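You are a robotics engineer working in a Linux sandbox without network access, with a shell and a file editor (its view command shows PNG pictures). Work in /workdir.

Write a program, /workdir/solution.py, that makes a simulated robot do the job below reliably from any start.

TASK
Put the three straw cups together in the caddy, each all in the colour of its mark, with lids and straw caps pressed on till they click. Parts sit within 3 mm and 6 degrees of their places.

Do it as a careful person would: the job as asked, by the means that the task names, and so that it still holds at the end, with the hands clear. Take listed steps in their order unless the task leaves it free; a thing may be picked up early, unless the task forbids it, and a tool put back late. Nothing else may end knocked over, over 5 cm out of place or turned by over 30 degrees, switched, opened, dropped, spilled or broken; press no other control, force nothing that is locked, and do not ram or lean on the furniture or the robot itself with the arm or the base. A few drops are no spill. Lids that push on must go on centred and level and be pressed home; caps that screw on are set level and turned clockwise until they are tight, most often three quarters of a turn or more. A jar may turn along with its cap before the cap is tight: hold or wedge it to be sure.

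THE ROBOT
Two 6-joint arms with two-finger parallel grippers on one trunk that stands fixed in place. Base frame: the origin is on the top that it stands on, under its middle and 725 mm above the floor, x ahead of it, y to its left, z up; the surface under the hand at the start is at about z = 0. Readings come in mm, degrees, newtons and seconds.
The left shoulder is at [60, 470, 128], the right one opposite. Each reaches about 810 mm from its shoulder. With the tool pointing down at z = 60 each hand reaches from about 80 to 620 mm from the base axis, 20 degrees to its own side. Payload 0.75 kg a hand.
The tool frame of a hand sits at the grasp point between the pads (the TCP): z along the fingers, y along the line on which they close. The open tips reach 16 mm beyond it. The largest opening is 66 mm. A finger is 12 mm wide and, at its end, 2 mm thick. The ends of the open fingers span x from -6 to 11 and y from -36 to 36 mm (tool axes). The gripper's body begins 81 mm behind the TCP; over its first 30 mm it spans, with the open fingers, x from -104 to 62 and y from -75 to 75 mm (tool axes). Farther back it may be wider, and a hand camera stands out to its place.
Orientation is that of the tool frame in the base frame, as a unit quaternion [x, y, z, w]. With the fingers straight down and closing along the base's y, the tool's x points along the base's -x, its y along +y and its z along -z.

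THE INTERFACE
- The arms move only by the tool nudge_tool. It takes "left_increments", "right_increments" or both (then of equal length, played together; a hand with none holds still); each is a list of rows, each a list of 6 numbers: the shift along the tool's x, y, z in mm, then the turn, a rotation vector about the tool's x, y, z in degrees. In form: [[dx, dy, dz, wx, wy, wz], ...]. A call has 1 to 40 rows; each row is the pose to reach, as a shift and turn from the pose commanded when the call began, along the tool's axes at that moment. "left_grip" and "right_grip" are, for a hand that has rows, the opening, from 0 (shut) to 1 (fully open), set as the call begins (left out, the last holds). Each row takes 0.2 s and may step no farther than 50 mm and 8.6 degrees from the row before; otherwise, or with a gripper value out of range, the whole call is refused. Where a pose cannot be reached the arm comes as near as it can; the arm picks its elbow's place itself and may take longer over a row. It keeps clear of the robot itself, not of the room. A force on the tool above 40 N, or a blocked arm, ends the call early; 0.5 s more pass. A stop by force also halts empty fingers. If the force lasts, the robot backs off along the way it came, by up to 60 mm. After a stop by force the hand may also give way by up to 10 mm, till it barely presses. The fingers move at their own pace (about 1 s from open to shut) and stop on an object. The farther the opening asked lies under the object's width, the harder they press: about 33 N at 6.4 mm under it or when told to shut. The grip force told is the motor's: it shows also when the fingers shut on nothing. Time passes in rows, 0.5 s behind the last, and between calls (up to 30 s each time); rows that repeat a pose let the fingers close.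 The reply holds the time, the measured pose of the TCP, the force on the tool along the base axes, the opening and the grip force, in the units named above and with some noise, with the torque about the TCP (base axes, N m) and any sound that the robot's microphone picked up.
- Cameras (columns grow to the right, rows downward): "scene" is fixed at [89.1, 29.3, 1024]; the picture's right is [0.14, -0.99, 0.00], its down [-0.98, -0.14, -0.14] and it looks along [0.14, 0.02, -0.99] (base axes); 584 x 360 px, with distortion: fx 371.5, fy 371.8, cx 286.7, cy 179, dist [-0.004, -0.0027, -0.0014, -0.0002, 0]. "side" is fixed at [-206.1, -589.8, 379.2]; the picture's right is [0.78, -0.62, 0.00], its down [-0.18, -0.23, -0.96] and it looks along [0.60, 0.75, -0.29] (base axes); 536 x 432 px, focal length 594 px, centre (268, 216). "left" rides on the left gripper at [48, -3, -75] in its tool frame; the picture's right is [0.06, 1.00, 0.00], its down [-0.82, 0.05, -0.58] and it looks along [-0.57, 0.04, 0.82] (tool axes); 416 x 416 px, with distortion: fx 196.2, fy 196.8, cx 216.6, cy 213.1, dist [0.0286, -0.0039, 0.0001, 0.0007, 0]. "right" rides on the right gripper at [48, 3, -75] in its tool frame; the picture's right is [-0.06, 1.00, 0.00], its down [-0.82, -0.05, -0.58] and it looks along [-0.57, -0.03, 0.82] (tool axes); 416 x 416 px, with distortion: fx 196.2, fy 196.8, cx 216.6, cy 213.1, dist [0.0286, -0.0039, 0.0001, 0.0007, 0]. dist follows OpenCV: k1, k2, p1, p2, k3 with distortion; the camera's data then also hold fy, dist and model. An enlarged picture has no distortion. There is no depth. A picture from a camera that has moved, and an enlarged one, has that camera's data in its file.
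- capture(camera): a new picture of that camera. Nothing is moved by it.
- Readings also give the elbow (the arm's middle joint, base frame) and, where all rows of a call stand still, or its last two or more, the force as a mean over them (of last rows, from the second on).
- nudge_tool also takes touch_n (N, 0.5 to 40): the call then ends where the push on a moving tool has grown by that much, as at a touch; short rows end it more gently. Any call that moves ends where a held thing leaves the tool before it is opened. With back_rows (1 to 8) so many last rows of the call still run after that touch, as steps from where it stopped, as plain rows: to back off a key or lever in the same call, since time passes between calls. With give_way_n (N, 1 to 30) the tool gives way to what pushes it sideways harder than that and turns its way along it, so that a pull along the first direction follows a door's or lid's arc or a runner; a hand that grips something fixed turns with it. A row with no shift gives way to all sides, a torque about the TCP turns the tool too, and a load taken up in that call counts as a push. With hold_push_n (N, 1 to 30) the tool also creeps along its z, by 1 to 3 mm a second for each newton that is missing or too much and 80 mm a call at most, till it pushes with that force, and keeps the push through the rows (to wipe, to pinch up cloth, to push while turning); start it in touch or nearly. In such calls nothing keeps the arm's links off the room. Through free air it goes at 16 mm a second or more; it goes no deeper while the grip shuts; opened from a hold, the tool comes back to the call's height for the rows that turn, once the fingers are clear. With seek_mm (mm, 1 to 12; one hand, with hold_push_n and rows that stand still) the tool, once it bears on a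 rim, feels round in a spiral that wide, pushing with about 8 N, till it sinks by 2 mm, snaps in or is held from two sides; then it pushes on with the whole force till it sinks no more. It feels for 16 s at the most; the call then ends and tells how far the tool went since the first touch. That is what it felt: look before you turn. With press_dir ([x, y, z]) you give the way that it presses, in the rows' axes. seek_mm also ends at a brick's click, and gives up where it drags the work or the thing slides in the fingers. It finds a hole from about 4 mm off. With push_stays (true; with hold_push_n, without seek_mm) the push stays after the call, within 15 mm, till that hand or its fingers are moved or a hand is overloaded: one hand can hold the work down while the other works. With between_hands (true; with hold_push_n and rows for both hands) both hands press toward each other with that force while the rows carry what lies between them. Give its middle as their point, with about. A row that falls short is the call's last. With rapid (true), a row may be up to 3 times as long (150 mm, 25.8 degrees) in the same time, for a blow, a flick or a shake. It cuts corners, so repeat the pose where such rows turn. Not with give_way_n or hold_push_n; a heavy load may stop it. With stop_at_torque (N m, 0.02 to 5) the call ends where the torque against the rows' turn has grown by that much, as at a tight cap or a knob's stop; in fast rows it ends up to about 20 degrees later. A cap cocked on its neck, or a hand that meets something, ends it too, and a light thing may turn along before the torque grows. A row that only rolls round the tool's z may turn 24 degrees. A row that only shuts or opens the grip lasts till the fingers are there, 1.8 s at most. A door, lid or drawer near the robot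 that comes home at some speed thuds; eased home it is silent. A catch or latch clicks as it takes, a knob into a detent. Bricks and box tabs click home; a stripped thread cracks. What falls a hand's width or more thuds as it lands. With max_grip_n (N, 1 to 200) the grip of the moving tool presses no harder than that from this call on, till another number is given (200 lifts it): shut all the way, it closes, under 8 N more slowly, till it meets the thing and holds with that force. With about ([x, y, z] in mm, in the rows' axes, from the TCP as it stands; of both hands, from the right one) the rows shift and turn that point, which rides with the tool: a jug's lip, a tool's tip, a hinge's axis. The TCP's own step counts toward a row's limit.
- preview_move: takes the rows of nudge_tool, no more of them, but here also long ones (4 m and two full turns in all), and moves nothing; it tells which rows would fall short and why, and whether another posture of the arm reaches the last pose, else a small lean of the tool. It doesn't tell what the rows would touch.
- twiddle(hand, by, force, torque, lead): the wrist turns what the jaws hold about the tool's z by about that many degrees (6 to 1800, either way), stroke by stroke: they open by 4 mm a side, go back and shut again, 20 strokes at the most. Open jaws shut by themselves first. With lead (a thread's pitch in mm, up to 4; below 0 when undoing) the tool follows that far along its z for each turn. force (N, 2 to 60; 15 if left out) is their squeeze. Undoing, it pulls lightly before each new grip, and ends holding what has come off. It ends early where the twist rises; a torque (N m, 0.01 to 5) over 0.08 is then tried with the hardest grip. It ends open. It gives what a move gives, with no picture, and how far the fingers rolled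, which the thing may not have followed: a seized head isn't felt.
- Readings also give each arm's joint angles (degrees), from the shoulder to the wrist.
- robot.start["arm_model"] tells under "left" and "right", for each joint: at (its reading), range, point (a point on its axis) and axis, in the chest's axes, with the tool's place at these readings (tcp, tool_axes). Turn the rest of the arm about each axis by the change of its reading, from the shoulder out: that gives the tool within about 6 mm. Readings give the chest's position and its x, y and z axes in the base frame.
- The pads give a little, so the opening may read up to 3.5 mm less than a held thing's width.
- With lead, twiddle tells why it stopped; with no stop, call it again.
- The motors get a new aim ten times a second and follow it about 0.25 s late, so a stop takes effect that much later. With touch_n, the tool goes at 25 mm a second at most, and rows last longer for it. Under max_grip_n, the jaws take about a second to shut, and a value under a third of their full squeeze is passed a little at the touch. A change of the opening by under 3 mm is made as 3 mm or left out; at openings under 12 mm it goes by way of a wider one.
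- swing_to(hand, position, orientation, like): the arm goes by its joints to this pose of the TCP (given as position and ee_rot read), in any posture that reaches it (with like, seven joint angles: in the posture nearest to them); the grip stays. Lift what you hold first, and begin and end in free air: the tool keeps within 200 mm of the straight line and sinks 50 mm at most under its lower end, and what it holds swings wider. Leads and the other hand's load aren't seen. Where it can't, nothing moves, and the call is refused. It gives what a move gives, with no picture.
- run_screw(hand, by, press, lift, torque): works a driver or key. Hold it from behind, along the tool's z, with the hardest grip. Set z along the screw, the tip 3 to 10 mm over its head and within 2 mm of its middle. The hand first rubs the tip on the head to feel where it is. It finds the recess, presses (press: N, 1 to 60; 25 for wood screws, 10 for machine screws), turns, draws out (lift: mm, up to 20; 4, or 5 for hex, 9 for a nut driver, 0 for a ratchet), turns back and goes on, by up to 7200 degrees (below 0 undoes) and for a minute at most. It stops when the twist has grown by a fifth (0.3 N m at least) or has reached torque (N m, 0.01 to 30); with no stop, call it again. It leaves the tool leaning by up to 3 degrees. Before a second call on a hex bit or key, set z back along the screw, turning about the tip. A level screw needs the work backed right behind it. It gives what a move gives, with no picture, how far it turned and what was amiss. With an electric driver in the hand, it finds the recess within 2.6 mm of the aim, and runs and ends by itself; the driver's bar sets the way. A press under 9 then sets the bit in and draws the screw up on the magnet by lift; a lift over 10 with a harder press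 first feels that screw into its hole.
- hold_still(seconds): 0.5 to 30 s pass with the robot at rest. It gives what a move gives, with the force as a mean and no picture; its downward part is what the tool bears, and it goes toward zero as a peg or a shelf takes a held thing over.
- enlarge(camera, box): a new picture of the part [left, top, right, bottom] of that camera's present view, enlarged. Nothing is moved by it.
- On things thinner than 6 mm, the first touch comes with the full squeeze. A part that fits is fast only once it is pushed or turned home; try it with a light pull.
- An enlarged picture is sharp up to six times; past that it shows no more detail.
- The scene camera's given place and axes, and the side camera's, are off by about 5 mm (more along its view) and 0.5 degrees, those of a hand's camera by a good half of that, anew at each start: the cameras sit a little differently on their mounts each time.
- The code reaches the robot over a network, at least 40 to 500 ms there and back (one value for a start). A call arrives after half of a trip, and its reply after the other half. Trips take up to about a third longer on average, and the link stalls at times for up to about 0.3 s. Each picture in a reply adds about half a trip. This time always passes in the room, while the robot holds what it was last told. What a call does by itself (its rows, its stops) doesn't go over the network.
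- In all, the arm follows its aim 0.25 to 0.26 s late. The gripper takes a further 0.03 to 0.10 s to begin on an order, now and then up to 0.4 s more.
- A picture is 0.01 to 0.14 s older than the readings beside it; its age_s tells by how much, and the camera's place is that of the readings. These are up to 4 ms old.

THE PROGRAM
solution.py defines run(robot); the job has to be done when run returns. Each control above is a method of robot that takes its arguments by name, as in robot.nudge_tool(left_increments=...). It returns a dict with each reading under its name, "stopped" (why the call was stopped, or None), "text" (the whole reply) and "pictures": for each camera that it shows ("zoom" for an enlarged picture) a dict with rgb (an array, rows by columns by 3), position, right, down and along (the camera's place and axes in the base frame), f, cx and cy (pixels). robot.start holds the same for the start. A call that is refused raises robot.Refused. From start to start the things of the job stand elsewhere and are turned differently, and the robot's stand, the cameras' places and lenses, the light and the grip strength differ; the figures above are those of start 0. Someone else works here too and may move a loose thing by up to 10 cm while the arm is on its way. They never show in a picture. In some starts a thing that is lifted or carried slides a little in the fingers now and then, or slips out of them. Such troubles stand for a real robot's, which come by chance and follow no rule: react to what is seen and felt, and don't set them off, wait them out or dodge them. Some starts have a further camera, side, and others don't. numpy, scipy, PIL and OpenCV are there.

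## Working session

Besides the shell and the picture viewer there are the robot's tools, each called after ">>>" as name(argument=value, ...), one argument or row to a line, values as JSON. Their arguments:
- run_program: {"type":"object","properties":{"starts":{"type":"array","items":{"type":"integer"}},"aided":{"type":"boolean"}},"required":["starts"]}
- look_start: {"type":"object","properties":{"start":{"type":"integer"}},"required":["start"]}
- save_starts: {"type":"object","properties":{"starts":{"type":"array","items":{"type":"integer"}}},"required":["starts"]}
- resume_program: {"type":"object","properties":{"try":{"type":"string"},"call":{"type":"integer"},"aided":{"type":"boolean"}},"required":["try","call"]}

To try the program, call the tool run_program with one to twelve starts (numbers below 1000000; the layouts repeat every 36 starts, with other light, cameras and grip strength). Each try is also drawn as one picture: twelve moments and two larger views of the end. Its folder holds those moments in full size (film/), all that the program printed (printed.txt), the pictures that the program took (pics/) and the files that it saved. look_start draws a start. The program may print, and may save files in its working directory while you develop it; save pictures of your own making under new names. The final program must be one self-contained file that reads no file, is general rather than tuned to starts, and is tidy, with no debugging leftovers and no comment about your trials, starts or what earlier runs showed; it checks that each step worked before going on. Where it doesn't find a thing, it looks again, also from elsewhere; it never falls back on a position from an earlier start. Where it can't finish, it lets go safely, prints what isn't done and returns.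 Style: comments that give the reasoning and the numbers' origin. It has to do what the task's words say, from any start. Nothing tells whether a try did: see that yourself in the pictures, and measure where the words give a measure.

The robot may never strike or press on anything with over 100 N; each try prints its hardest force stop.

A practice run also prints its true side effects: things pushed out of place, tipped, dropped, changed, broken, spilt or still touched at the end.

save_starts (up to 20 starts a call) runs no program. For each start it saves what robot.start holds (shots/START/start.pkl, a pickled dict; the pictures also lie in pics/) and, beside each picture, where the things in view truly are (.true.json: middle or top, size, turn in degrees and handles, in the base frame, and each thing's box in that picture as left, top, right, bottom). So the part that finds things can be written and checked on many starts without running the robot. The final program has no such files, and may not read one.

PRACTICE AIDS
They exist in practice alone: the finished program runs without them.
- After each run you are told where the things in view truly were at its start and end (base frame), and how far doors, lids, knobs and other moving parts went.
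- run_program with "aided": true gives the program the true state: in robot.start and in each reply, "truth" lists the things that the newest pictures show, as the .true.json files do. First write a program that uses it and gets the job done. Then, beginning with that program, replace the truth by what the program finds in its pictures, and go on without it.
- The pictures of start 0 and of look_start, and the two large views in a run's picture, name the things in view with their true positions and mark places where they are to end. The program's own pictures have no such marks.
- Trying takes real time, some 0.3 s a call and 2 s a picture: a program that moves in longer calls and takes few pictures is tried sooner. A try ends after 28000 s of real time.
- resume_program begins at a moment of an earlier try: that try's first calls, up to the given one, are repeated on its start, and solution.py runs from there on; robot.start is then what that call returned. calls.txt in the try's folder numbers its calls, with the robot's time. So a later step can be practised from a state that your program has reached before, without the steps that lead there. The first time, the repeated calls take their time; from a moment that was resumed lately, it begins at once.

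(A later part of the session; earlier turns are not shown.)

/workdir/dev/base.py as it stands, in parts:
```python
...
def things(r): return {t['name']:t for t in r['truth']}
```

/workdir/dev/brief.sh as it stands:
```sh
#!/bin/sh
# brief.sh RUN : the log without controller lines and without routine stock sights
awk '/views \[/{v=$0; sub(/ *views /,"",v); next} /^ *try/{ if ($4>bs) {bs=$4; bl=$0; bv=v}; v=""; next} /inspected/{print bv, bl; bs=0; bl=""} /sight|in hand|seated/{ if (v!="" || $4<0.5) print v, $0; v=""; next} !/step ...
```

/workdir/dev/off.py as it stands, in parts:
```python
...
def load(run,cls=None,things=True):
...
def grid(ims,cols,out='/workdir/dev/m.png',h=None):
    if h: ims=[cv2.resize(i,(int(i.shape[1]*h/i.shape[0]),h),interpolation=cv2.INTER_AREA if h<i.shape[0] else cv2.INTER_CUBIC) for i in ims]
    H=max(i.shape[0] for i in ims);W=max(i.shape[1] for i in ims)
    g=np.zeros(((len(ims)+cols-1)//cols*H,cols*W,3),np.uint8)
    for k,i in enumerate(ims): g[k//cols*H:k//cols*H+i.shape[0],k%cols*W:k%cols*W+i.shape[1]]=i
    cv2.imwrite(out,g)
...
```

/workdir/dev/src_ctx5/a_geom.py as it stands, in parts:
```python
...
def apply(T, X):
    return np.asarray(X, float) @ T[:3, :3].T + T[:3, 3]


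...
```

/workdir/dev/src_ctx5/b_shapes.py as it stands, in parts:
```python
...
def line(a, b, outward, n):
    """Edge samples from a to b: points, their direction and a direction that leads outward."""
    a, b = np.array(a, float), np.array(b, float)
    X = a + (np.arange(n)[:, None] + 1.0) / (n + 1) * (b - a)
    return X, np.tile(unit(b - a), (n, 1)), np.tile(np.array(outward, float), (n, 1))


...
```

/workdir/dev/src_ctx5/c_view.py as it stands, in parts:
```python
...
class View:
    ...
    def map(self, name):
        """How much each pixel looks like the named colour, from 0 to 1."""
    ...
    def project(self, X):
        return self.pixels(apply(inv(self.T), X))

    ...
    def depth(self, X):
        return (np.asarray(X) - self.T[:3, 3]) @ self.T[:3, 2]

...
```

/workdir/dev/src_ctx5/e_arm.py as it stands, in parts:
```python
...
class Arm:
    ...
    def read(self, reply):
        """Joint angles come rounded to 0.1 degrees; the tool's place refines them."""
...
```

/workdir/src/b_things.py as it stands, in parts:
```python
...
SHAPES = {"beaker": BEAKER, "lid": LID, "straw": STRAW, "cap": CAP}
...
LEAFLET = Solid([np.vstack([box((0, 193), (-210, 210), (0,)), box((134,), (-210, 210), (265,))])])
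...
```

>>> run_program(
  starts=[23,24,25,26,27,28],
)

```text
start 23: the program ran to its end; ended at 803 s after 486 calls; force stops 0; side effects: none; picture: runs/018_start23/film.png
truly, at the start (base frame, mm): cup caddy middle [323.0, 38.0, 16.0], turned 85.0 degrees; green beaker middle [415.0, 222.0, 44.0], turned -89.0 degrees; green straw middle [387.0, -158.0, 75.0], turned -11.0 degrees; purple beaker middle [296.0, 263.0, 44.0], turned -125.0 degrees; purple straw middle [289.0, -138.0, 75.0], turned -11.0 degrees; yellow beaker middle [133.0, 291.0, 44.0], turned 120.0 degrees; yellow straw middle [338.0, -148.0, 75.0], turned -11.0 degrees; green beaker lid middle [205.0, -129.0, 11.0], turned 22.0 degrees; green straw cap middle [468.0, 50.0, 9.0], turned -45.0 degrees; purple beaker lid middle [167.0, 95.0, 11.0], turned 49.0 degrees; purple straw cap middle [138.0, -39.0, 9.0], turned -169.0 degrees; yellow beaker lid middle [145.0, 196.0, 11.0], turned -113.0 degrees; yellow straw cap middle [454.0, 132.0, 9.0], turned 33.0 degrees; straw holder middle [338.0, -148.0, 16.0], turned -11.0 degrees; straw cup leaflet middle [606.0, 120.0, 133.0], turned -88.0 degrees; syrup tub middle [370.0, -295.0, 22.0], turned -90.0 degrees
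truly, at the end (base frame, mm): cup caddy middle [323.0, 38.0, 16.0], turned 85.0 degrees; green beaker middle [310.0, -43.0, 54.0], turned 175.0 degrees; green straw middle [311.0, -44.0, 84.0], turned -133.0 degrees; purple beaker middle [317.0, 39.0, 54.0], turned 113.0 degrees; purple straw middle [318.0, 39.0, 84.0], turned -12.0 degrees; yellow beaker middle [323.0, 121.0, 54.0], turned 4.0 degrees; yellow straw middle [323.0, 121.0, 84.0], turned 6.0 degrees; green beaker lid middle [310.0, -43.0, 102.0], turned 79.0 degrees; green straw cap middle [311.0, -44.0, 154.0], turned -154.0 degrees; purple beaker lid middle [317.0, 39.0, 102.0], turned 48.0 degrees; purple straw cap middle [318.0, 39.0, 154.0], turned 176.0 degrees; yellow beaker lid middle [323.0, 121.0, 102.0], turned -52.0 degrees; yellow straw cap middle [323.0, 121.0, 154.0], turned -178.0 degrees; red pizza box front wall middle [320.0, -476.0, 2.0], turned to -0.0 degrees (shut 90.0, open 0.0); red pizza box middle [320.0, -583.0, 2.0], turned -180.0 degrees; red pizza box wall top middle [320.0, -447.0, 2.0], turned to -0.0 degrees (shut 90.0, open 0.0)
truly, parts that move: red pizza box front wall turns from 90 (shut) to 0 (open) degrees: -0 at the start, -0 to -0 on the way, -0 at the end; red pizza box wall top turns from 90 (shut) to 0 (open) degrees: -0 at the start, -0 to -0 on the way, -0 at the end; red pizza box right front ear turns from 90 (shut) to 0 (open) degrees: -0 at the start, -0 to -0 on the way, -0 at the end
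All three cups are together in the caddy.

start 24: the program ran to its end; ended at 763 s after 489 calls; force stops 0; side effects: none; picture: runs/018_start24/film.png
truly, at the start (base frame, mm): cup caddy middle [352.0, 70.0, 16.0], turned -89.0 degrees; green beaker middle [346.0, 277.0, 44.0], turned -158.0 degrees; green straw middle [328.0, -180.0, 75.0], turned 31.0 degrees; purple beaker middle [341.0, 388.0, 44.0], turned 109.0 degrees; purple straw middle [243.0, -232.0, 75.0], turned 31.0 degrees; yellow beaker middle [224.0, 163.0, 44.0], turned -104.0 degrees; yellow straw middle [285.0, -206.0, 75.0], turned 31.0 degrees; green beaker lid middle [131.0, 160.0, 11.0], turned 163.0 degrees; green straw cap middle [202.0, 54.0, 9.0], turned -60.0 degrees; purple beaker lid middle [120.0, 24.0, 11.0], turned -60.0 degrees; purple straw cap middle [345.0, -97.0, 9.0], turned 102.0 degrees; yellow beaker lid middle [453.0, 162.0, 11.0], turned -97.0 degrees; yellow straw cap middle [415.0, -104.0, 9.0], turned -141.0 degrees; straw holder middle [285.0, -206.0, 16.0], turned 31.0 degrees; syrup tub middle [370.0, -345.0, 22.0], turned -90.0 degrees; sugared toast stick middle [305.0, -345.0, 18.0], turned -95.0 degrees
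truly, at the end (base frame, mm): cup caddy middle [352.0, 70.0, 16.0], turned -89.0 degrees; green beaker middle [356.0, 153.0, 54.0], turned -157.0 degrees; green straw middle [356.0, 152.0, 84.0], turned 65.0 degrees; purple beaker middle [357.0, 70.0, 54.0], turned 166.0 degrees; purple straw middle [358.0, 70.0, 84.0], turned 31.0 degrees; yellow beaker middle [359.0, -12.0, 54.0], turned 172.0 degrees; yellow straw middle [359.0, -13.0, 84.0], turned 29.0 degrees; green beaker lid middle [356.0, 153.0, 102.0], turned 164.0 degrees; green straw cap middle [356.0, 152.0, 154.0], turned -180.0 degrees; purple beaker lid middle [357.0, 70.0, 102.0], turned 156.0 degrees; purple straw cap middle [358.0, 70.0, 154.0], turned -167.0 degrees; yellow beaker lid middle [359.0, -12.0, 102.0], turned -62.0 degrees; yellow straw cap middle [359.0, -12.0, 154.0], turned -167.0 degrees; red pizza box front wall middle [320.0, -526.0, 2.0], turned to -0.0 degrees (shut 90.0, open 0.0); red pizza box wall top middle [320.0, -497.0, 2.0], turned to -0.0 degrees (shut 90.0, open 0.0); red pizza box inner wall middle [320.0, -469.0, 2.0], turned to 0.0 degrees (shut 90.0, open 0.0)
truly, parts that move: red pizza box front wall turns from 90 (shut) to 0 (open) degrees: -0 at the start, -0 to -0 on the way, -0 at the end; red pizza box wall top turns from 90 (shut) to 0 (open) degrees: -0 at the start, -0 to -0 on the way, -0 at the end; red pizza box inner wall turns from 90 (shut) to 0 (open) degrees: 0 at the start, 0 to 0 on the way, 0 at the end; red pizza box right front ear turns from 90 (shut) to 0 (open) degrees: -0 at the start, -0 to -0 on the way, -0 at the end
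Trouble: not where it was: purple cap
All three cups are together in the caddy.

start 25: the program ran to its end; ended at 1209 s after 679 calls; force stops 0; side effects: none; picture: runs/018_start25/film.png
truly, at the start (base frame, mm): cup caddy middle [357.0, -4.0, 16.0], turned -90.0 degrees; green beaker middle [220.0, 314.0, 44.0], turned -123.0 degrees; green straw middle [343.0, -249.0, 75.0], turned -21.0 degrees; purple beaker middle [433.0, 226.0, 44.0], turned 121.0 degrees; purple straw middle [250.0, -213.0, 75.0], turned -21.0 degrees; yellow beaker middle [331.0, 255.0, 44.0], turned 157.0 degrees; yellow straw middle [297.0, -231.0, 75.0], turned -21.0 degrees; green beaker lid middle [467.0, 25.0, 11.0], turned 176.0 degrees; green straw cap middle [433.0, -251.0, 9.0], turned 10.0 degrees; purple beaker lid middle [245.0, -43.0, 11.0], turned -4.0 degrees; purple straw cap middle [250.0, -132.0, 9.0], turned 70.0 degrees; yellow beaker lid middle [156.0, 82.0, 11.0], turned -73.0 degrees; yellow straw cap middle [468.0, -61.0, 9.0], turned 144.0 degrees; straw holder middle [297.0, -231.0, 16.0], turned -21.0 degrees; sugared toast stick middle [305.0, -395.0, 18.0], turned -95.0 degrees; syrup tub middle [370.0, -395.0, 22.0], turned -90.0 degrees
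truly, at the end (base frame, mm): cup caddy middle [357.0, -4.0, 16.0], turned -90.0 degrees; green beaker middle [363.0, 79.0, 54.0], turned -123.0 degrees; green straw middle [363.0, 79.0, 84.0], turned -5.0 degrees; purple beaker middle [363.0, -3.0, 54.0], turned 26.0 degrees; purple straw middle [363.0, -4.0, 84.0], turned 7.0 degrees; yellow beaker middle [362.0, -85.0, 54.0], turned 72.0 degrees; yellow straw middle [361.0, -86.0, 84.0], turned 26.0 degrees; green beaker lid middle [363.0, 79.0, 102.0], turned -72.0 degrees; green straw cap middle [363.0, 79.0, 154.0], turned -157.0 degrees; purple beaker lid middle [363.0, -3.0, 102.0], turned 34.0 degrees; purple straw cap middle [363.0, -4.0, 154.0], turned 177.0 degrees; yellow beaker lid middle [362.0, -85.0, 102.0], turned -108.0 degrees; yellow straw cap middle [-42.0, -139.0, 8.0], turned -65.0 degrees; red pizza box inner wall middle [320.0, -519.0, 2.0], turned to 0.0 degrees (shut 90.0, open 0.0); red pizza box wall top middle [320.0, -547.0, 2.0], turned to -0.0 degrees (shut 90.0, open 0.0); red pizza box front wall middle [320.0, -576.0, 2.0], turned to -0.0 degrees (shut 90.0, open 0.0)
truly, parts that move: red pizza box inner wall turns from 90 (shut) to 0 (open) degrees: 0 at the start, 0 to 0 on the way, 0 at the end; red pizza box wall top turns from 90 (shut) to 0 (open) degrees: -0 at the start, -0 to -0 on the way, -0 at the end; red pizza box front wall turns from 90 (shut) to 0 (open) degrees: -0 at the start, -0 to -0 on the way, -0 at the end; red pizza box right front ear turns from 90 (shut) to 0 (open) degrees: -0 at the start, -0 to -0 on the way, -0 at the end
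Trouble: the yellow lid is not where it was
Trouble: the yellow lid is not where it was
Trouble: the yellow lid is not where it was
Trouble: the yellow straw did not stay where it was set down
Trouble: the right arm was stopped: stopped in row 18 (right hand): the held thing left the tool; the commanded pose is now the measured one
Not done: yellow cap.

start 26: the program ran to its end; ended at 900 s after 500 calls; force stops 0; side effects: none; picture: runs/018_start26/film.png
truly, at the start (base frame, mm): cup caddy middle [354.0, -12.0, 16.0], turned -78.0 degrees; green beaker middle [309.0, 315.0, 44.0], turned -44.0 degrees; green straw middle [442.0, -289.0, 75.0], turned -5.0 degrees; purple beaker middle [415.0, 210.0, 44.0], turned 32.0 degrees; purple straw middle [342.0, -281.0, 75.0], turned -5.0 degrees; yellow beaker middle [198.0, 303.0, 44.0], turned -164.0 degrees; yellow straw middle [392.0, -285.0, 75.0], turned -5.0 degrees; green beaker lid middle [150.0, -8.0, 11.0], turned 85.0 degrees; green straw cap middle [482.0, -94.0, 9.0], turned 5.0 degrees; purple beaker lid middle [223.0, -91.0, 11.0], turned -90.0 degrees; purple straw cap middle [406.0, -219.0, 9.0], turned -75.0 degrees; yellow beaker lid middle [317.0, 201.0, 11.0], turned -83.0 degrees; yellow straw cap middle [257.0, -188.0, 9.0], turned 176.0 degrees; straw holder middle [392.0, -285.0, 16.0], turned -5.0 degrees; syrup tub middle [370.0, -395.0, 22.0], turned -90.0 degrees; sugared toast stick middle [305.0, -395.0, 18.0], turned -95.0 degrees
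truly, at the end (base frame, mm): cup caddy middle [354.0, -12.0, 16.0], turned -78.0 degrees; green beaker middle [343.0, 70.0, 54.0], turned -44.0 degrees; green straw middle [343.0, 71.0, 84.0], turned -53.0 degrees; purple beaker middle [359.0, -11.0, 54.0], turned -40.0 degrees; purple straw middle [359.0, -11.0, 84.0], turned 30.0 degrees; yellow beaker middle [377.0, -91.0, 54.0], turned 114.0 degrees; yellow straw middle [378.0, -91.0, 84.0], turned 4.0 degrees; green beaker lid middle [343.0, 70.0, 102.0], turned 134.0 degrees; green straw cap middle [343.0, 70.0, 154.0], turned 160.0 degrees; purple beaker lid middle [359.0, -11.0, 102.0], turned -77.0 degrees; purple straw cap middle [359.0, -11.0, 154.0], turned -168.0 degrees; yellow beaker lid middle [377.0, -91.0, 102.0], turned -9.0 degrees; yellow straw cap middle [377.0, -91.0, 154.0], turned -168.0 degrees; red pizza box inner wall middle [320.0, -519.0, 2.0], turned to 0.0 degrees (shut 90.0, open 0.0); red pizza box wall top middle [320.0, -547.0, 2.0], turned to -0.0 degrees (shut 90.0, open 0.0); red pizza box front wall middle [320.0, -576.0, 2.0], turned to -0.0 degrees (shut 90.0, open 0.0)
truly, parts that move: red pizza box inner wall turns from 90 (shut) to 0 (open) degrees: 0 at the start, 0 to 0 on the way, 0 at the end; red pizza box wall top turns from 90 (shut) to 0 (open) degrees: -0 at the start, -0 to -0 on the way, -0 at the end; red pizza box front wall turns from 90 (shut) to 0 (open) degrees: -0 at the start, -0 to -0 on the way, -0 at the end
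Trouble: not where it was: green cap
Trouble: the purple cap lies the other way round
All three cups are together in the caddy.

start 27: the program ran to its end; ended at 775 s after 489 calls; force stops 0; side effects: none; picture: runs/018_start27/film.png
truly, at the start (base frame, mm): cup caddy middle [359.0, 114.0, 16.0], turned -99.0 degrees; green beaker middle [149.0, 210.0, 44.0], turned -42.0 degrees; green straw middle [394.0, -122.0, 75.0], turned 2.0 degrees; purple beaker middle [348.0, 316.0, 44.0], turned -6.0 degrees; purple straw middle [294.0, -126.0, 75.0], turned 2.0 degrees; yellow beaker middle [170.0, 346.0, 44.0], turned -79.0 degrees; yellow straw middle [344.0, -124.0, 75.0], turned 2.0 degrees; green beaker lid middle [228.0, 103.0, 11.0], turned -168.0 degrees; green straw cap middle [330.0, -207.0, 9.0], turned -154.0 degrees; purple beaker lid middle [86.0, 113.0, 11.0], turned 178.0 degrees; purple straw cap middle [471.0, 3.0, 9.0], turned -56.0 degrees; yellow beaker lid middle [377.0, 465.0, 11.0], turned -46.0 degrees; yellow straw cap middle [237.0, 8.0, 9.0], turned 37.0 degrees; straw holder middle [344.0, -124.0, 16.0], turned 2.0 degrees; straw cup leaflet middle [604.0, 57.0, 133.0], turned -90.0 degrees; sugared toast stick middle [305.0, -295.0, 18.0], turned -95.0 degrees
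truly, at the end (base frame, mm): cup caddy middle [359.0, 114.0, 16.0], turned -99.0 degrees; green beaker middle [377.0, 194.0, 54.0], turned -172.0 degrees; green straw middle [377.0, 193.0, 84.0], turned -102.0 degrees; purple beaker middle [364.0, 113.0, 54.0], turned -2.0 degrees; purple straw middle [364.0, 112.0, 84.0], turned 8.0 degrees; yellow beaker middle [352.0, 31.0, 54.0], turned 149.0 degrees; yellow straw middle [351.0, 31.0, 84.0], turned 11.0 degrees; green beaker lid middle [377.0, 194.0, 102.0], turned -107.0 degrees; green straw cap middle [377.0, 194.0, 154.0], turned 152.0 degrees; purple beaker lid middle [364.0, 113.0, 102.0], turned -2.0 degrees; purple straw cap middle [364.0, 113.0, 154.0], turned -156.0 degrees; yellow beaker lid middle [352.0, 31.0, 102.0], turned -108.0 degrees; yellow straw cap middle [351.0, 31.0, 154.0], turned 178.0 degrees; red pizza box front wall middle [320.0, -476.0, 2.0], turned to -0.0 degrees (shut 90.0, open 0.0); red pizza box middle [320.0, -583.0, 2.0], turned -180.0 degrees; red pizza box wall top middle [320.0, -447.0, 2.0], turned to -0.0 degrees (shut 90.0, open 0.0)
truly, parts that move: red pizza box front wall turns from 90 (shut) to 0 (open) degrees: -0 at the start, -0 to -0 on the way, -0 at the end; red pizza box wall top turns from 90 (shut) to 0 (open) degrees: -0 at the start, -0 to -0 on the way, -0 at the end
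Trouble: the green beaker is not where it was
Trouble: the yellow cap lies the other way round
All three cups are together in the caddy.

start 28: the program ran to its end; ended at 907 s after 584 calls; force stops 0; side effects: none; picture: runs/018_start28/film.png
truly, at the start (base frame, mm): cup caddy middle [349.0, 38.0, 16.0], turned -86.0 degrees; green beaker middle [326.0, 325.0, 44.0], turned -59.0 degrees; green straw middle [324.0, -164.0, 75.0], turned 32.0 degrees; purple beaker middle [311.0, 220.0, 44.0], turned 172.0 degrees; purple straw middle [239.0, -216.0, 75.0], turned 32.0 degrees; yellow beaker middle [165.0, 268.0, 44.0], turned 61.0 degrees; yellow straw middle [281.0, -190.0, 75.0], turned 32.0 degrees; green beaker lid middle [109.0, 12.0, 11.0], turned -40.0 degrees; green straw cap middle [462.0, 29.0, 9.0], turned -79.0 degrees; purple beaker lid middle [139.0, -173.0, 11.0], turned -56.0 degrees; purple straw cap middle [196.0, 38.0, 9.0], turned 141.0 degrees; yellow beaker lid middle [197.0, 116.0, 11.0], turned 77.0 degrees; yellow straw cap middle [463.0, -79.0, 9.0], turned 77.0 degrees; straw holder middle [281.0, -190.0, 16.0], turned 32.0 degrees; straw cup leaflet middle [605.0, -46.0, 133.0], turned -91.0 degrees; sugared toast stick middle [305.0, -395.0, 18.0], turned -95.0 degrees
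truly, at the end (base frame, mm): cup caddy middle [349.0, 38.0, 16.0], turned -86.0 degrees; green beaker middle [349.0, 121.0, 54.0], turned -107.0 degrees; green straw middle [349.0, 121.0, 84.0], turned 76.0 degrees; purple beaker middle [355.0, 38.0, 54.0], turned -164.0 degrees; purple straw middle [355.0, 38.0, 84.0], turned 15.0 degrees; yellow beaker middle [360.0, -43.0, 54.0], turned 1.0 degrees; yellow straw middle [360.0, -42.0, 84.0], turned 30.0 degrees; green beaker lid middle [349.0, 121.0, 102.0], turned 142.0 degrees; green straw cap middle [349.0, 121.0, 154.0], turned 150.0 degrees; purple beaker lid middle [355.0, 38.0, 102.0], turned -10.0 degrees; purple straw cap middle [355.0, 38.0, 154.0], turned -152.0 degrees; yellow beaker lid middle [360.0, -43.0, 102.0], turned 5.0 degrees; yellow straw cap middle [360.0, -43.0, 154.0], turned 165.0 degrees; red pizza box inner wall middle [320.0, -519.0, 2.0], turned to 0.0 degrees (shut 90.0, open 0.0); red pizza box wall top middle [320.0, -547.0, 2.0], turned to -0.0 degrees (shut 90.0, open 0.0); red pizza box front wall middle [320.0, -576.0, 2.0], turned to -0.0 degrees (shut 90.0, open 0.0)
truly, parts that move: red pizza box inner wall turns from 90 (shut) to 0 (open) degrees: 0 at the start, 0 to 0 on the way, 0 at the end; red pizza box wall top turns from 90 (shut) to 0 (open) degrees: -0 at the start, -0 to -0 on the way, -0 at the end; red pizza box front wall turns from 90 (shut) to 0 (open) degrees: -0 at the start, -0 to -0 on the way, -0 at the end
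Trouble: the purple lid is not where it was
Trouble: the purple lid is not where it was
Trouble: the purple lid is not where it was
Trouble: not where it was: purple straw
All three cups are together in the caddy.
```

```bash
cd /workdir && sh dev/brief.sh 018_start25 190 | awk '/bring yellow straw/{p=1} p' | grep -v "^ *sight" | head -90
```

```text
 bring yellow straw right 1.00 65 False
[119] sight yellow straw 0.78 1.00 [-1.24 -1.21 0.3 ]
[120] sight yellow straw 0.77 1.00 [ 0.31 -0.02 0.11]
 gripped 6.80
[121] in hand yellow straw True 0.89 31 1.00 [-1.05 0.96 0.79 0.49 0.81 0.1 ] None
[122, 123, 124] in hand yellow straw True 0.93 122 1.00 [ 2.01 -0.37 -0.07 -0.25 -1.52 -0.06] (0.52 29 [ 0.93 0.23 -1.26])
!! TROUBLE the yellow lid is not where it was
 bring yellow straw right 0.60 64 False
[137, 138, 139] in hand yellow straw True 0.93 119 1.00 [-0.86 0.11 -0.34 0.02 0.31 0. ] (0.45 22 [ 0.66 0.87 -1.31])
!! TROUBLE the yellow lid is not where it was
 bring yellow straw right 0.60 65 False
[152, 153, 154] in hand yellow straw True 0.91 121 1.00 [ 6.68 -0.03 -1.22 -0.02 -3.1 -0.03] (0.44 21 [ 0.76 1.12 -1.19])
[155, 156, 157] in hand yellow straw True 0.93 106 1.00 [ 0.21 0.06 -0.6 0.08 -0.09 0.01] (0.28 10 [-0.22 -0.55 0.53])
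!! TROUBLE the yellow lid is not where it was
[170] in hand yellow straw True 0.61 22 0.50 [ 0.96 0.62 -1.09 0.64 -0.52 -0. ] None
[171] sight yellow straw 0.43 0.09 [-6.14 -7.01 -0.12]
!! TROUBLE the yellow straw did not stay where it was set down
[184, 185, 186] try 1178 0.63 150.68 -1.67 [ 0.73 0.68 -0.11] [151.42 -88.06 11.58]
 inspected yellow straw [154.2 -79.74 15. ] ([151.42 -88.06 13.29] [ 0.73 0.68 -0.11])
 bring green straw right 1.11 65 False
[188] sight green straw 0.92 1.00 [-4.42 4.28 0.27]
[189] sight green straw 0.93 1.00 [-0.32 0.07 -0.09]
 gripped 6.50
[190] in hand green straw True 0.89 31 1.00 [ 0.57 0.03 0.7 -0.08 -0.16 -0.01] None
[191, 192, 193] in hand green straw True 0.86 115 1.00 [-0.12 0. 0.16 -0.11 0.37 0.01] (0.91 49 [0.6 0.6 0.58])
[194, 195, 196] in hand green straw True 0.93 112 1.00 [-0.09 -0.21 0.24 -0.09 0. -0. ] (0.88 40 [0.09 0.11 0.07])
[197, 198, 199] seated 0.92 0.83 (0.91 -0.27 0.07) None
== green straw call 388 t 596.1 cpu 73 wall 685 MB 404
 bring yellow straw right 1.33 80 False
[201] sight yellow straw 0.85 0.80 [ 2.19 -2.33 -0.53]
[202] sight yellow straw 0.83 0.78 [ 0.42 0.89 -0.55]
 gripped 6.80
[203] in hand yellow straw True 0.65 22 0.67 [ -0.51 -0.89 -10.28 3.4 -3.16 0.06] None
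[204, 205, 206] in hand yellow straw True 0.89 120 1.00 [ 5.44 1.3 -1.71 0.59 -2.91 -0.15] (0.76 54 [-0.5 -0.93 0.52])
[207, 208, 209] in hand yellow straw True 0.89 115 1.00 [ 0.34 0.07 0.02 -0.05 -0.11 0.01] (0.75 51 [-0.14 0.09 0.16])
[210, 211, 212] seated 0.88 0.80 (0.34 -0.34 0.02) None
== yellow straw call 420 t 648.4 cpu 76 wall 759 MB 404
 bring green cap right 1.40 90 False
[214] sight green cap 0.96 1.00 [-0.43 0.74 0.39]
 ends green cap 0.92 0.68
[215] sight green cap 0.88 1.00 [-0.18 0.23 0.39]
 gripped 16.00
[216] in hand green cap True 0.91 48 1.00 [-0.77 -0.07 0.37 -0.33 1.88 -0.14] None
[217, 218, 219] in hand green cap True 0.87 123 1.00 [ 0.6 0.28 -1.15 0.08 -0.45 0.02] (0.94 64 [ 1.87 0.54 -0.25])
[220, 221, 222] in hand green cap True 0.85 110 1.00 [-0.2 -0.03 -0.25 0.05 0.02 -0. ] (0.90 50 [-0.02 0.5 -0.31])
[223, 224, 225] in hand green cap True 0.85 95 1.00 [-0.18 -0.1 -0.04 -0.62 0.17 0.01] (0.86 37 [-0.02 0.28 0.11])
 entered 0.25 5.56 0.83
 >> 446 689.30 nudge_tool ['heard: snap']
[226, 227, 228] in hand green cap True 0.88 84 1.00 [-0.2 -0.02 0.69 -0.28 -0.59 0.04] (0.92 100 [ 1.1 0.49 -0.66])
[229, 230, 231] in hand green cap True 0.83 86 1.00 [ 0.12 -0.01 -0.25 -0.27 -0.89 -0. ] (0.92 99 [-0.12 0.04 0.02])
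[232, 233, 234] seated 0.81 0.85 (0.14 0.01 0.03) [-0.15 0.91 0. ]
== green cap call 460 t 698.8 cpu 80 wall 844 MB 404
 bring purple cap right 1.58 90 False
[236] sight purple cap 0.96 1.00 [ 0.51 -0.03 -0.05]
 ends purple cap 0.92 0.69
[237] sight purple cap 0.92 1.00 [-0.03 0.24 0.31]
 gripped 16.00
[238] in hand purple cap True 0.92 47 1.00 [ 0.14 0.35 -0.63 -1.69 0.62 0.06] None
[239, 240, 241] in hand purple cap True 0.87 131 1.00 [ 0.11 0.17 -1.45 -0.14 -2.26 0.02] (0.89 59 [ 1.22 -0.68 -0.34])
[242, 243, 244] in hand purple cap True 0.86 126 1.00 [ 0.53 0.15 -0.15 0.2 0.1 0. ] (0.89 43 [ 0.14 0.33 -0.09])
[245, 246, 247] in hand purple cap True 0.86 119 1.00 [-0.21 0.25 0.31 0.03 -0.13 0.02] (0.82 33 [-0.08 0.35 0.11])
 entered 0.25 6.87 0.24
 >> 485 740.30 nudge_tool ['heard: snap']
[248, 249, 250] in hand purple cap True 0.92 95 1.00 [-0.71 -0.11 1.72 -0.47 -1.76 -0. ] (0.76 64 [ 1.39 0.13 -0.84])
[251, 252, 253] seated 0.95 0.87 (0.20 0.12 0.02) [-0.48 0.74 0. ]
== purple cap call 495 t 747.4 cpu 83 wall 921 MB 404
 bring yellow cap right 3.05 180 [172.86 -7.14 8.5 ]
[255] sight yellow cap 0.95 1.00 [-0.83 0.06 0.97]
 ends yellow cap 0.91 0.48
[256] sight yellow cap 0.92 1.00 [-0.02 -0.37 0.2 ]
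 gripped 19.70
[257] in hand yellow cap True 0.91 40 1.00 [ 0.75 1.23 0.42 0.26 -0.16 0.05] None
 >> 509 782.70 nudge_tool ['heard: thud, thud', 'stopped in row 18 (right hand): the held thing left the tool; the commanded pose is now the measured one']
!! TROUBLE the right arm was stopped: stopped in row 18 (right hand): the held thing left the tool; the commanded pose is now the measured one
[184, 185, 186] 
 inspected yellow cap [247.33 -96.76 15. ] None
[273, 274, 275] try 1648 0.23 26.35 69.48 [0.03 1. 0. ] [164.72 92.24 78. ]
 inspected yellow cap [238.98 40.7 15. ] None
[276, 277, 278] try 116 0.10 16.23 -2.04 [ 0.32 -0.9 -0.31] [ 157.41 -209.35 7.62]
 inspected yellow cap [ 130.19 -121.2 15. ] None
[279, 280, 281] try 768 0.16 20.42 120.80 [-0.9 0.06 -0.42] [175.18 -32.95 130.64]
 inspected yellow cap [235.03 -25.82 15. ] None
[282, 283, 284] try 64 0.10 16.94 3.53 [-0.98 -0.08 0.17] [ 120.43 -137.72 13.53]
 inspected yellow cap [ 61.87 -63.9 15. ] None
[285, 286, 287] try 737 0.34 70.38 29.05 [-0.93 0.37 -0.01] [ 264.5 -217.24 37.6 ]
 inspected yellow cap [ 199.3 -270.35 15. ] None
[315, 316, 317] try 206 0.22 21.24 116.49 [-0.23 -0.8 0.56] [187.81 -40.95 129.18]
 inspected yellow cap [247.36 -97.13 15. ] None
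[318, 319, 320] try 7440 0.20 32.10 65.11 [0.06 1. 0.06] [164.19 88.85 74.14]
 inspected yellow cap [201.77 47.71 15. ] None
```

```bash
cd /workdir && sh dev/brief.sh 018_start28 190 | grep -B7 -A2 TROUBLE | head -70; cat dev/show.py
```

```text
== green lid call 253 t 417.0 cpu 58 wall 471 MB 405
 bring purple straw right 1.00 65 False
[121] sight purple straw 0.88 1.00 [ 0.45 1.31 -0.17]
[122] sight purple straw 0.92 1.00 [ 0.59 -0.08 0.28]
 gripped 6.70
[123] in hand purple straw True 0.76 25 1.00 [-0.3 0.15 1.07 -0.02 -0.13 -0.01] None
[124, 125, 126] in hand purple straw True 0.94 97 1.00 [ 0.7 -0. 0.85 -0.06 -0.26 -0.02] (0.41 16 [ 0.51 1.77 -1. ])
!! TROUBLE the purple lid is not where it was
 bring purple straw right 0.61 65 False
[139, 140, 141] in hand purple straw True 0.95 99 1.00 [ 2.03 0.36 -0.47 0.08 -0.97 -0.07] (0.35 17 [ 0.26 1.63 -0.89])
!! TROUBLE the purple lid is not where it was
 bring purple straw right 0.60 64 False
[154, 155, 156] in hand purple straw True 0.95 100 1.00 [ 3.38 0.01 -0.14 -0.02 -1.79 -0.03] (0.38 17 [ 0.31 1.78 -0.64])
!! TROUBLE the purple lid is not where it was
[169] in hand purple straw True 0.90 35 1.00 [ 0.48 -3.01 -11.73 -5.69 -0.68 -0.18] None
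[170] sight purple straw 0.48 1.00 [-2.14 5.05 -0.55]
== purple straw call 334 t 533.4 cpu 70 wall 610 MB 405
 bring yellow straw right 1.00 65 False
!! TROUBLE not where it was: purple straw
 sight purple straw 0.31 0.48 [-0.16 -4.8 -0. ]
 sight purple straw 0.00 0.88 [0. 0. 0.]
# usage: show.py run n1 n2 ...  -> overlays of the fitted things ('5a' draws all things)
exec(open('/workdir/dev/off.py').read())
st,views=load(sys.argv[1]); ims=[]
for a in sys.argv[2:]:
    v=views[int(a.rstrip('an'))]; f=v.things if a[-1]=='a' else {} if a[-1]=='n' else getattr(v,'fitted',None) or {}
    objs=[]
    for name,T in f.items():
        if name=='holder': continue
        colour,kind=(None,name) if ' ' not in name else name.split()
        objs.append((st.things['caddy'].shape if kind=='caddy' else SHAPES[kind],T,colour))
    im=draw(v,objs,1.5); ims.append(cv2.resize(im,(int(im.shape[1]*380/im.shape[0]),380),interpolation=cv2.INTER_AREA))
rows=[[]]
for im in ims:
    if sum(i.shape[1] for i in rows[-1])+im.shape[1]>1620: rows.append([])
    rows[-1].append(im)
rows=[np.hstack(r) for r in rows]; W=max(r.shape[1] for r in rows)
cv2.imwrite('/workdir/dev/m.png',np.vstack([np.pad(r,((0,0),(0,W-r.shape[1]),(0,0))) for r in rows]))
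```

```bash
cd /workdir && python3 dev/show.py 018_start25 122 123 124 155 156 157 && cp dev/m.png dev/m1.png && python3 dev/show.py 018_start28 124 125 126 169 170 && python3 -c "
import cv2,numpy as np
a=cv2.imread('dev/m1.png');b=cv2.imread('dev/m.png');W=max(a.shape[1],b.shape[1])
cv2.imwrite('dev/m.png',np.vstack([np.pad(r,((0,0),(0,W-r.shape[1]),(0,0))) for r in (a,b)]))"
```

```text
(no output)
```

View /workdir/dev/m.png

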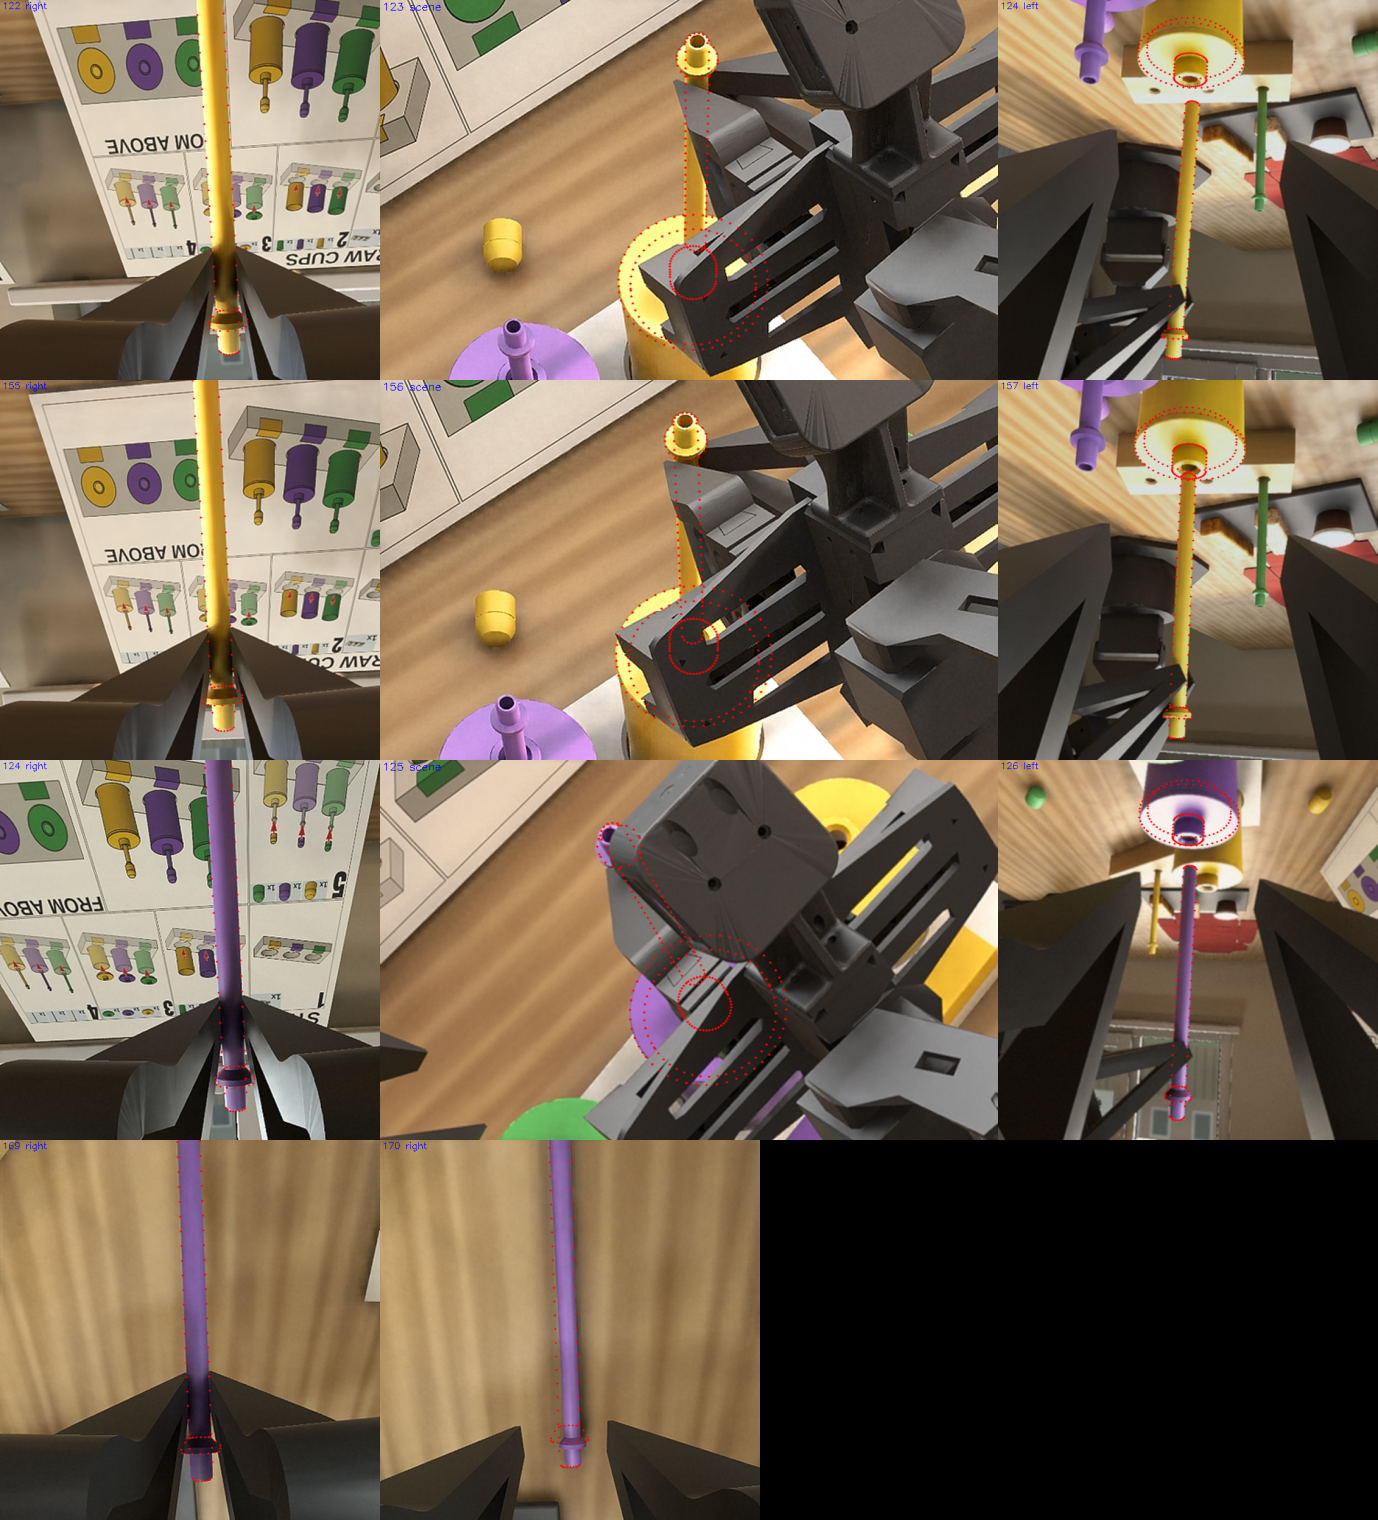

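```bash
cd /workdir && cat > dev/t34.py <<'E'
exec(open('/workdir/dev/off.py').read())
st,views=load('018_start25')
ims=[]
for k in list(range(258,270))+list(range(288,290)):
    v=views[k]; print(k,v.camera,v.rgb.shape,round(v.f[0]),v.wood)
    if v.camera=='scene':
        im=(v.rgb*255).astype(np.uint8)[...,::-1].copy()
        cs,_=cv2.findContours((v.map('yellow')>0.5).astype(np.uint8),cv2.RETR_LIST,cv2.CHAIN_APPROX_NONE); cv2.drawContours(im,cs,-1,(255,0,0),1)
        ims.append(im)
grid(ims,4,h=250)
E
python3 dev/t34.py; grep -n "509 " runs/018_start25/calls.txt | head -2 | cut -c1-300
```

```text
258 scene (359, 584, 3) 1110 (np.float32(31.35082), np.float32(0.43226534))
259 scene (359, 584, 3) 1110 (np.float32(31.35082), np.float32(0.43226534))
260 scene (359, 584, 3) 1115 (np.float32(31.35082), np.float32(0.43226534))
261 scene (359, 584, 3) 1110 (np.float32(31.35082), np.float32(0.43226534))
262 scene (359, 584, 3) 1112 (np.float32(31.35082), np.float32(0.43226534))
263 scene (359, 584, 3) 1112 (np.float32(31.35082), np.float32(0.43226534))
264 scene (359, 584, 3) 1118 (np.float32(31.35082), np.float32(0.43226534))
265 scene (359, 584, 3) 1114 (np.float32(31.35082), np.float32(0.43226534))
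266 scene (359, 584, 3) 1111 (np.float32(31.35082), np.float32(0.43226534))
267 scene (359, 584, 3) 1111 (np.float32(31.35082), np.float32(0.43226534))
268 scene (359, 584, 3) 1112 (np.float32(31.35082), np.float32(0.43226534))
269 scene (359, 584, 3) 1111 (np.float32(31.35082), np.float32(0.43226534))
288 scene (360, 584, 3) 430 (np.float32(31.392786), np.float32(0.44270176))
289 right (416, 416, 3) 196 (np.float32(32.655132), np.float32(0.4273429))
509:509 782.7 s nudge_tool
```

View /workdir/dev/m.png

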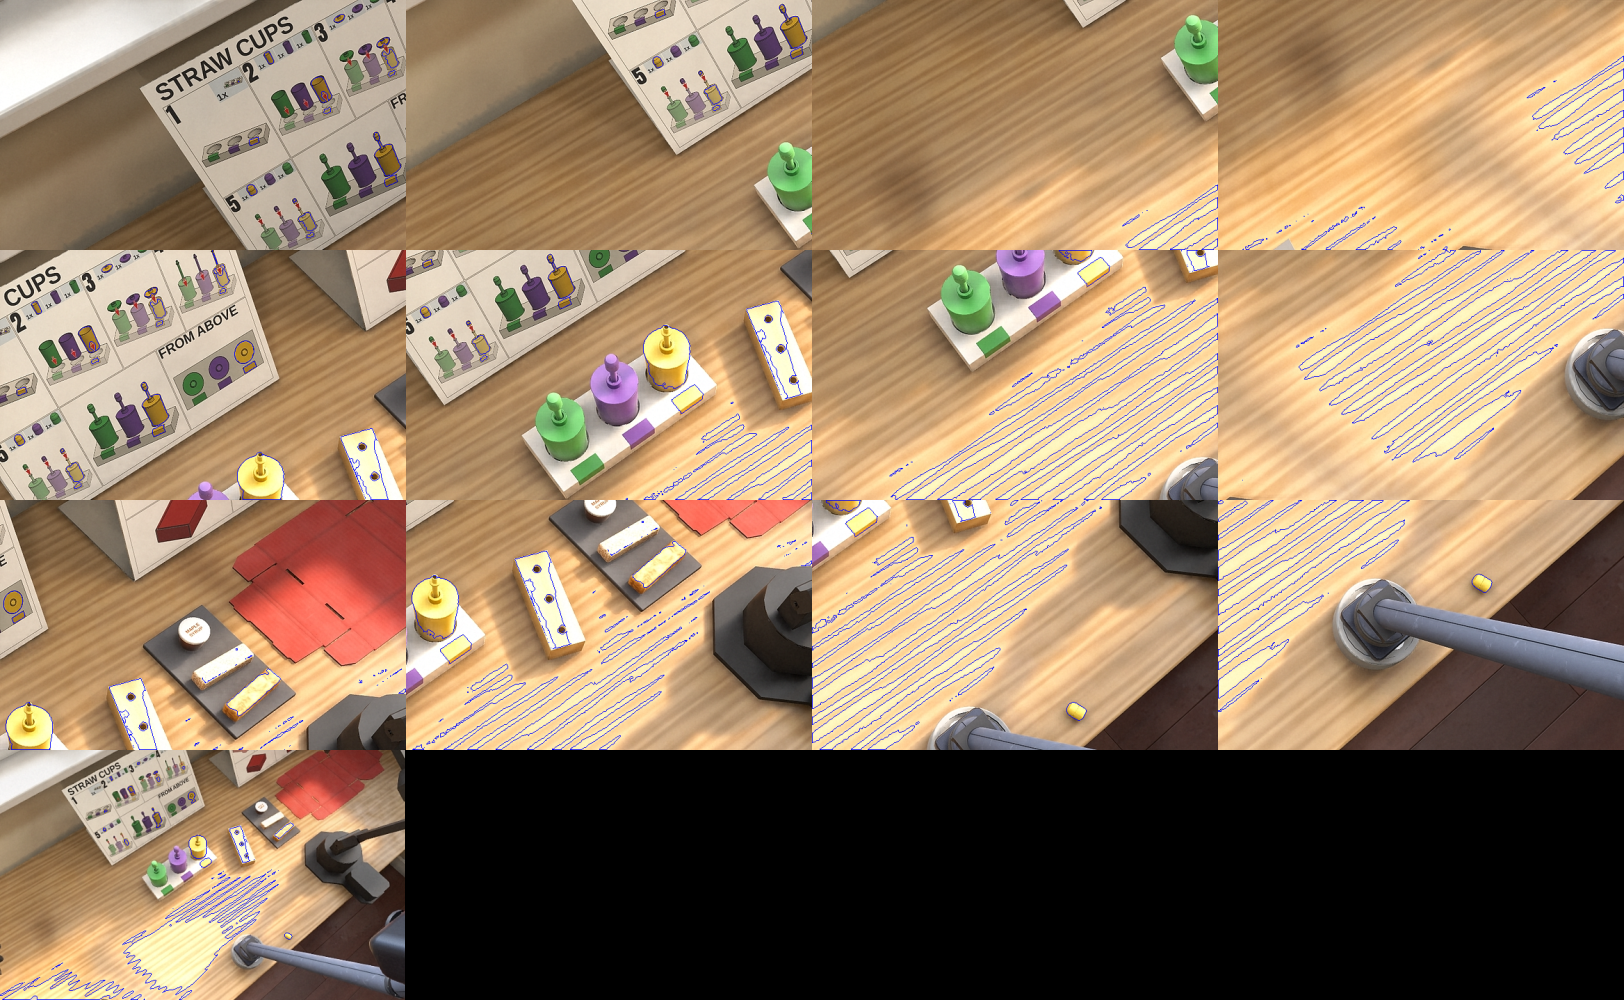

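```bash
cd /workdir && cat > dev/t35.py <<'E'
exec(open('/workdir/dev/off.py').read())
import matplotlib; 
E
python3 -c "import matplotlib" 2>&1; cat > dev/t35.py <<'E'
exec(open('/workdir/dev/off.py').read())
# hue/sat scatter of bright pixels: yellow parts (red) against things that are not yellow parts (blue)
def silhouette(v,shape,T,grow):
    m=np.zeros(v.rgb.shape[:2],np.uint8)
    for c in shape.clouds:
        X=apply(T,c)
        if (v.depth(X)>15).all(): cv2.fillConvexPoly(m,cv2.convexHull(np.clip(v.project(X),-3000,3000).astype(np.int32)),1)
    k=np.ones((2*abs(grow)+1,)*2,np.uint8)
    return (cv2.dilate(m,k) if grow>0 else cv2.erode(m,k))>0
ims=[]
for run in sys.argv[1:]:
    st,views=load(run); Y=[];N=[]
    for k in range(0,min(len(views),230)):
        v=views[k]
        f=dict(v.things); f.update(getattr(v,'fitted',None) or {})
        if 'caddy' not in f or k<28: continue
        near=np.zeros(v.rgb.shape[:2],bool); inner=near.copy()
        for n,T in f.items():
            if n.startswith('yellow'):
                near|=silhouette(v,SHAPES[n.split()[1]],T,14)
                if n in (getattr(v,'fitted',None) or {}): inner|=silhouette(v,SHAPES[n.split()[1]],T,-3)
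        near|=silhouette(v,st.things['caddy'].shape,f['caddy'],8)
        for s,T in st.fixtures:
            if s is LEAFLET: near|=silhouette(v,s,T,8)
        m=(v.map('yellow')>0.5)&(v.hsv[...,2]>0.9)
        Y.append(v.hsv[inner&m][::3]); N.append(v.hsv[~near&m][::3])
    im=np.full((400,400,3),255,np.uint8)
    for ch,P in ((0,np.vstack(Y)),(2,np.vstack(N))):
        H=np.histogram2d(P[:,1],P[:,0],bins=100,range=((0,1),(25,75)))[0]
        H=cv2.resize(np.clip(np.log1p(H)/7,0,1),(400,400),interpolation=0)[::-1]
        for c in range(3):
            if c!=2-ch: im[...,c]=(im[...,c]*(1-H)).astype(np.uint8)
    for h in range(30,75,10): cv2.line(im,((h-25)*8,0),((h-25)*8,400),(200,200,200)); cv2.putText(im,str(h),((h-25)*8,395),0,.4,(0,0,0))
    for s in range(2,10,2): cv2.line(im,(0,400-s*40),(400,400-s*40),(200,200,200))
    cv2.putText(im,run,(3,14),0,.5,(0,0,0)); ims.append(im)
grid(ims,4)
E
python3 dev/t35.py 018_start25 018_start23 018_start24 018_start26 018_start27 018_start28 016_start1 017_start22
```

```text
Traceback (most recent call last):
  File "<string>", line 1, in <module>
    import matplotlib
ModuleNotFoundError: No module named 'matplotlib'
```

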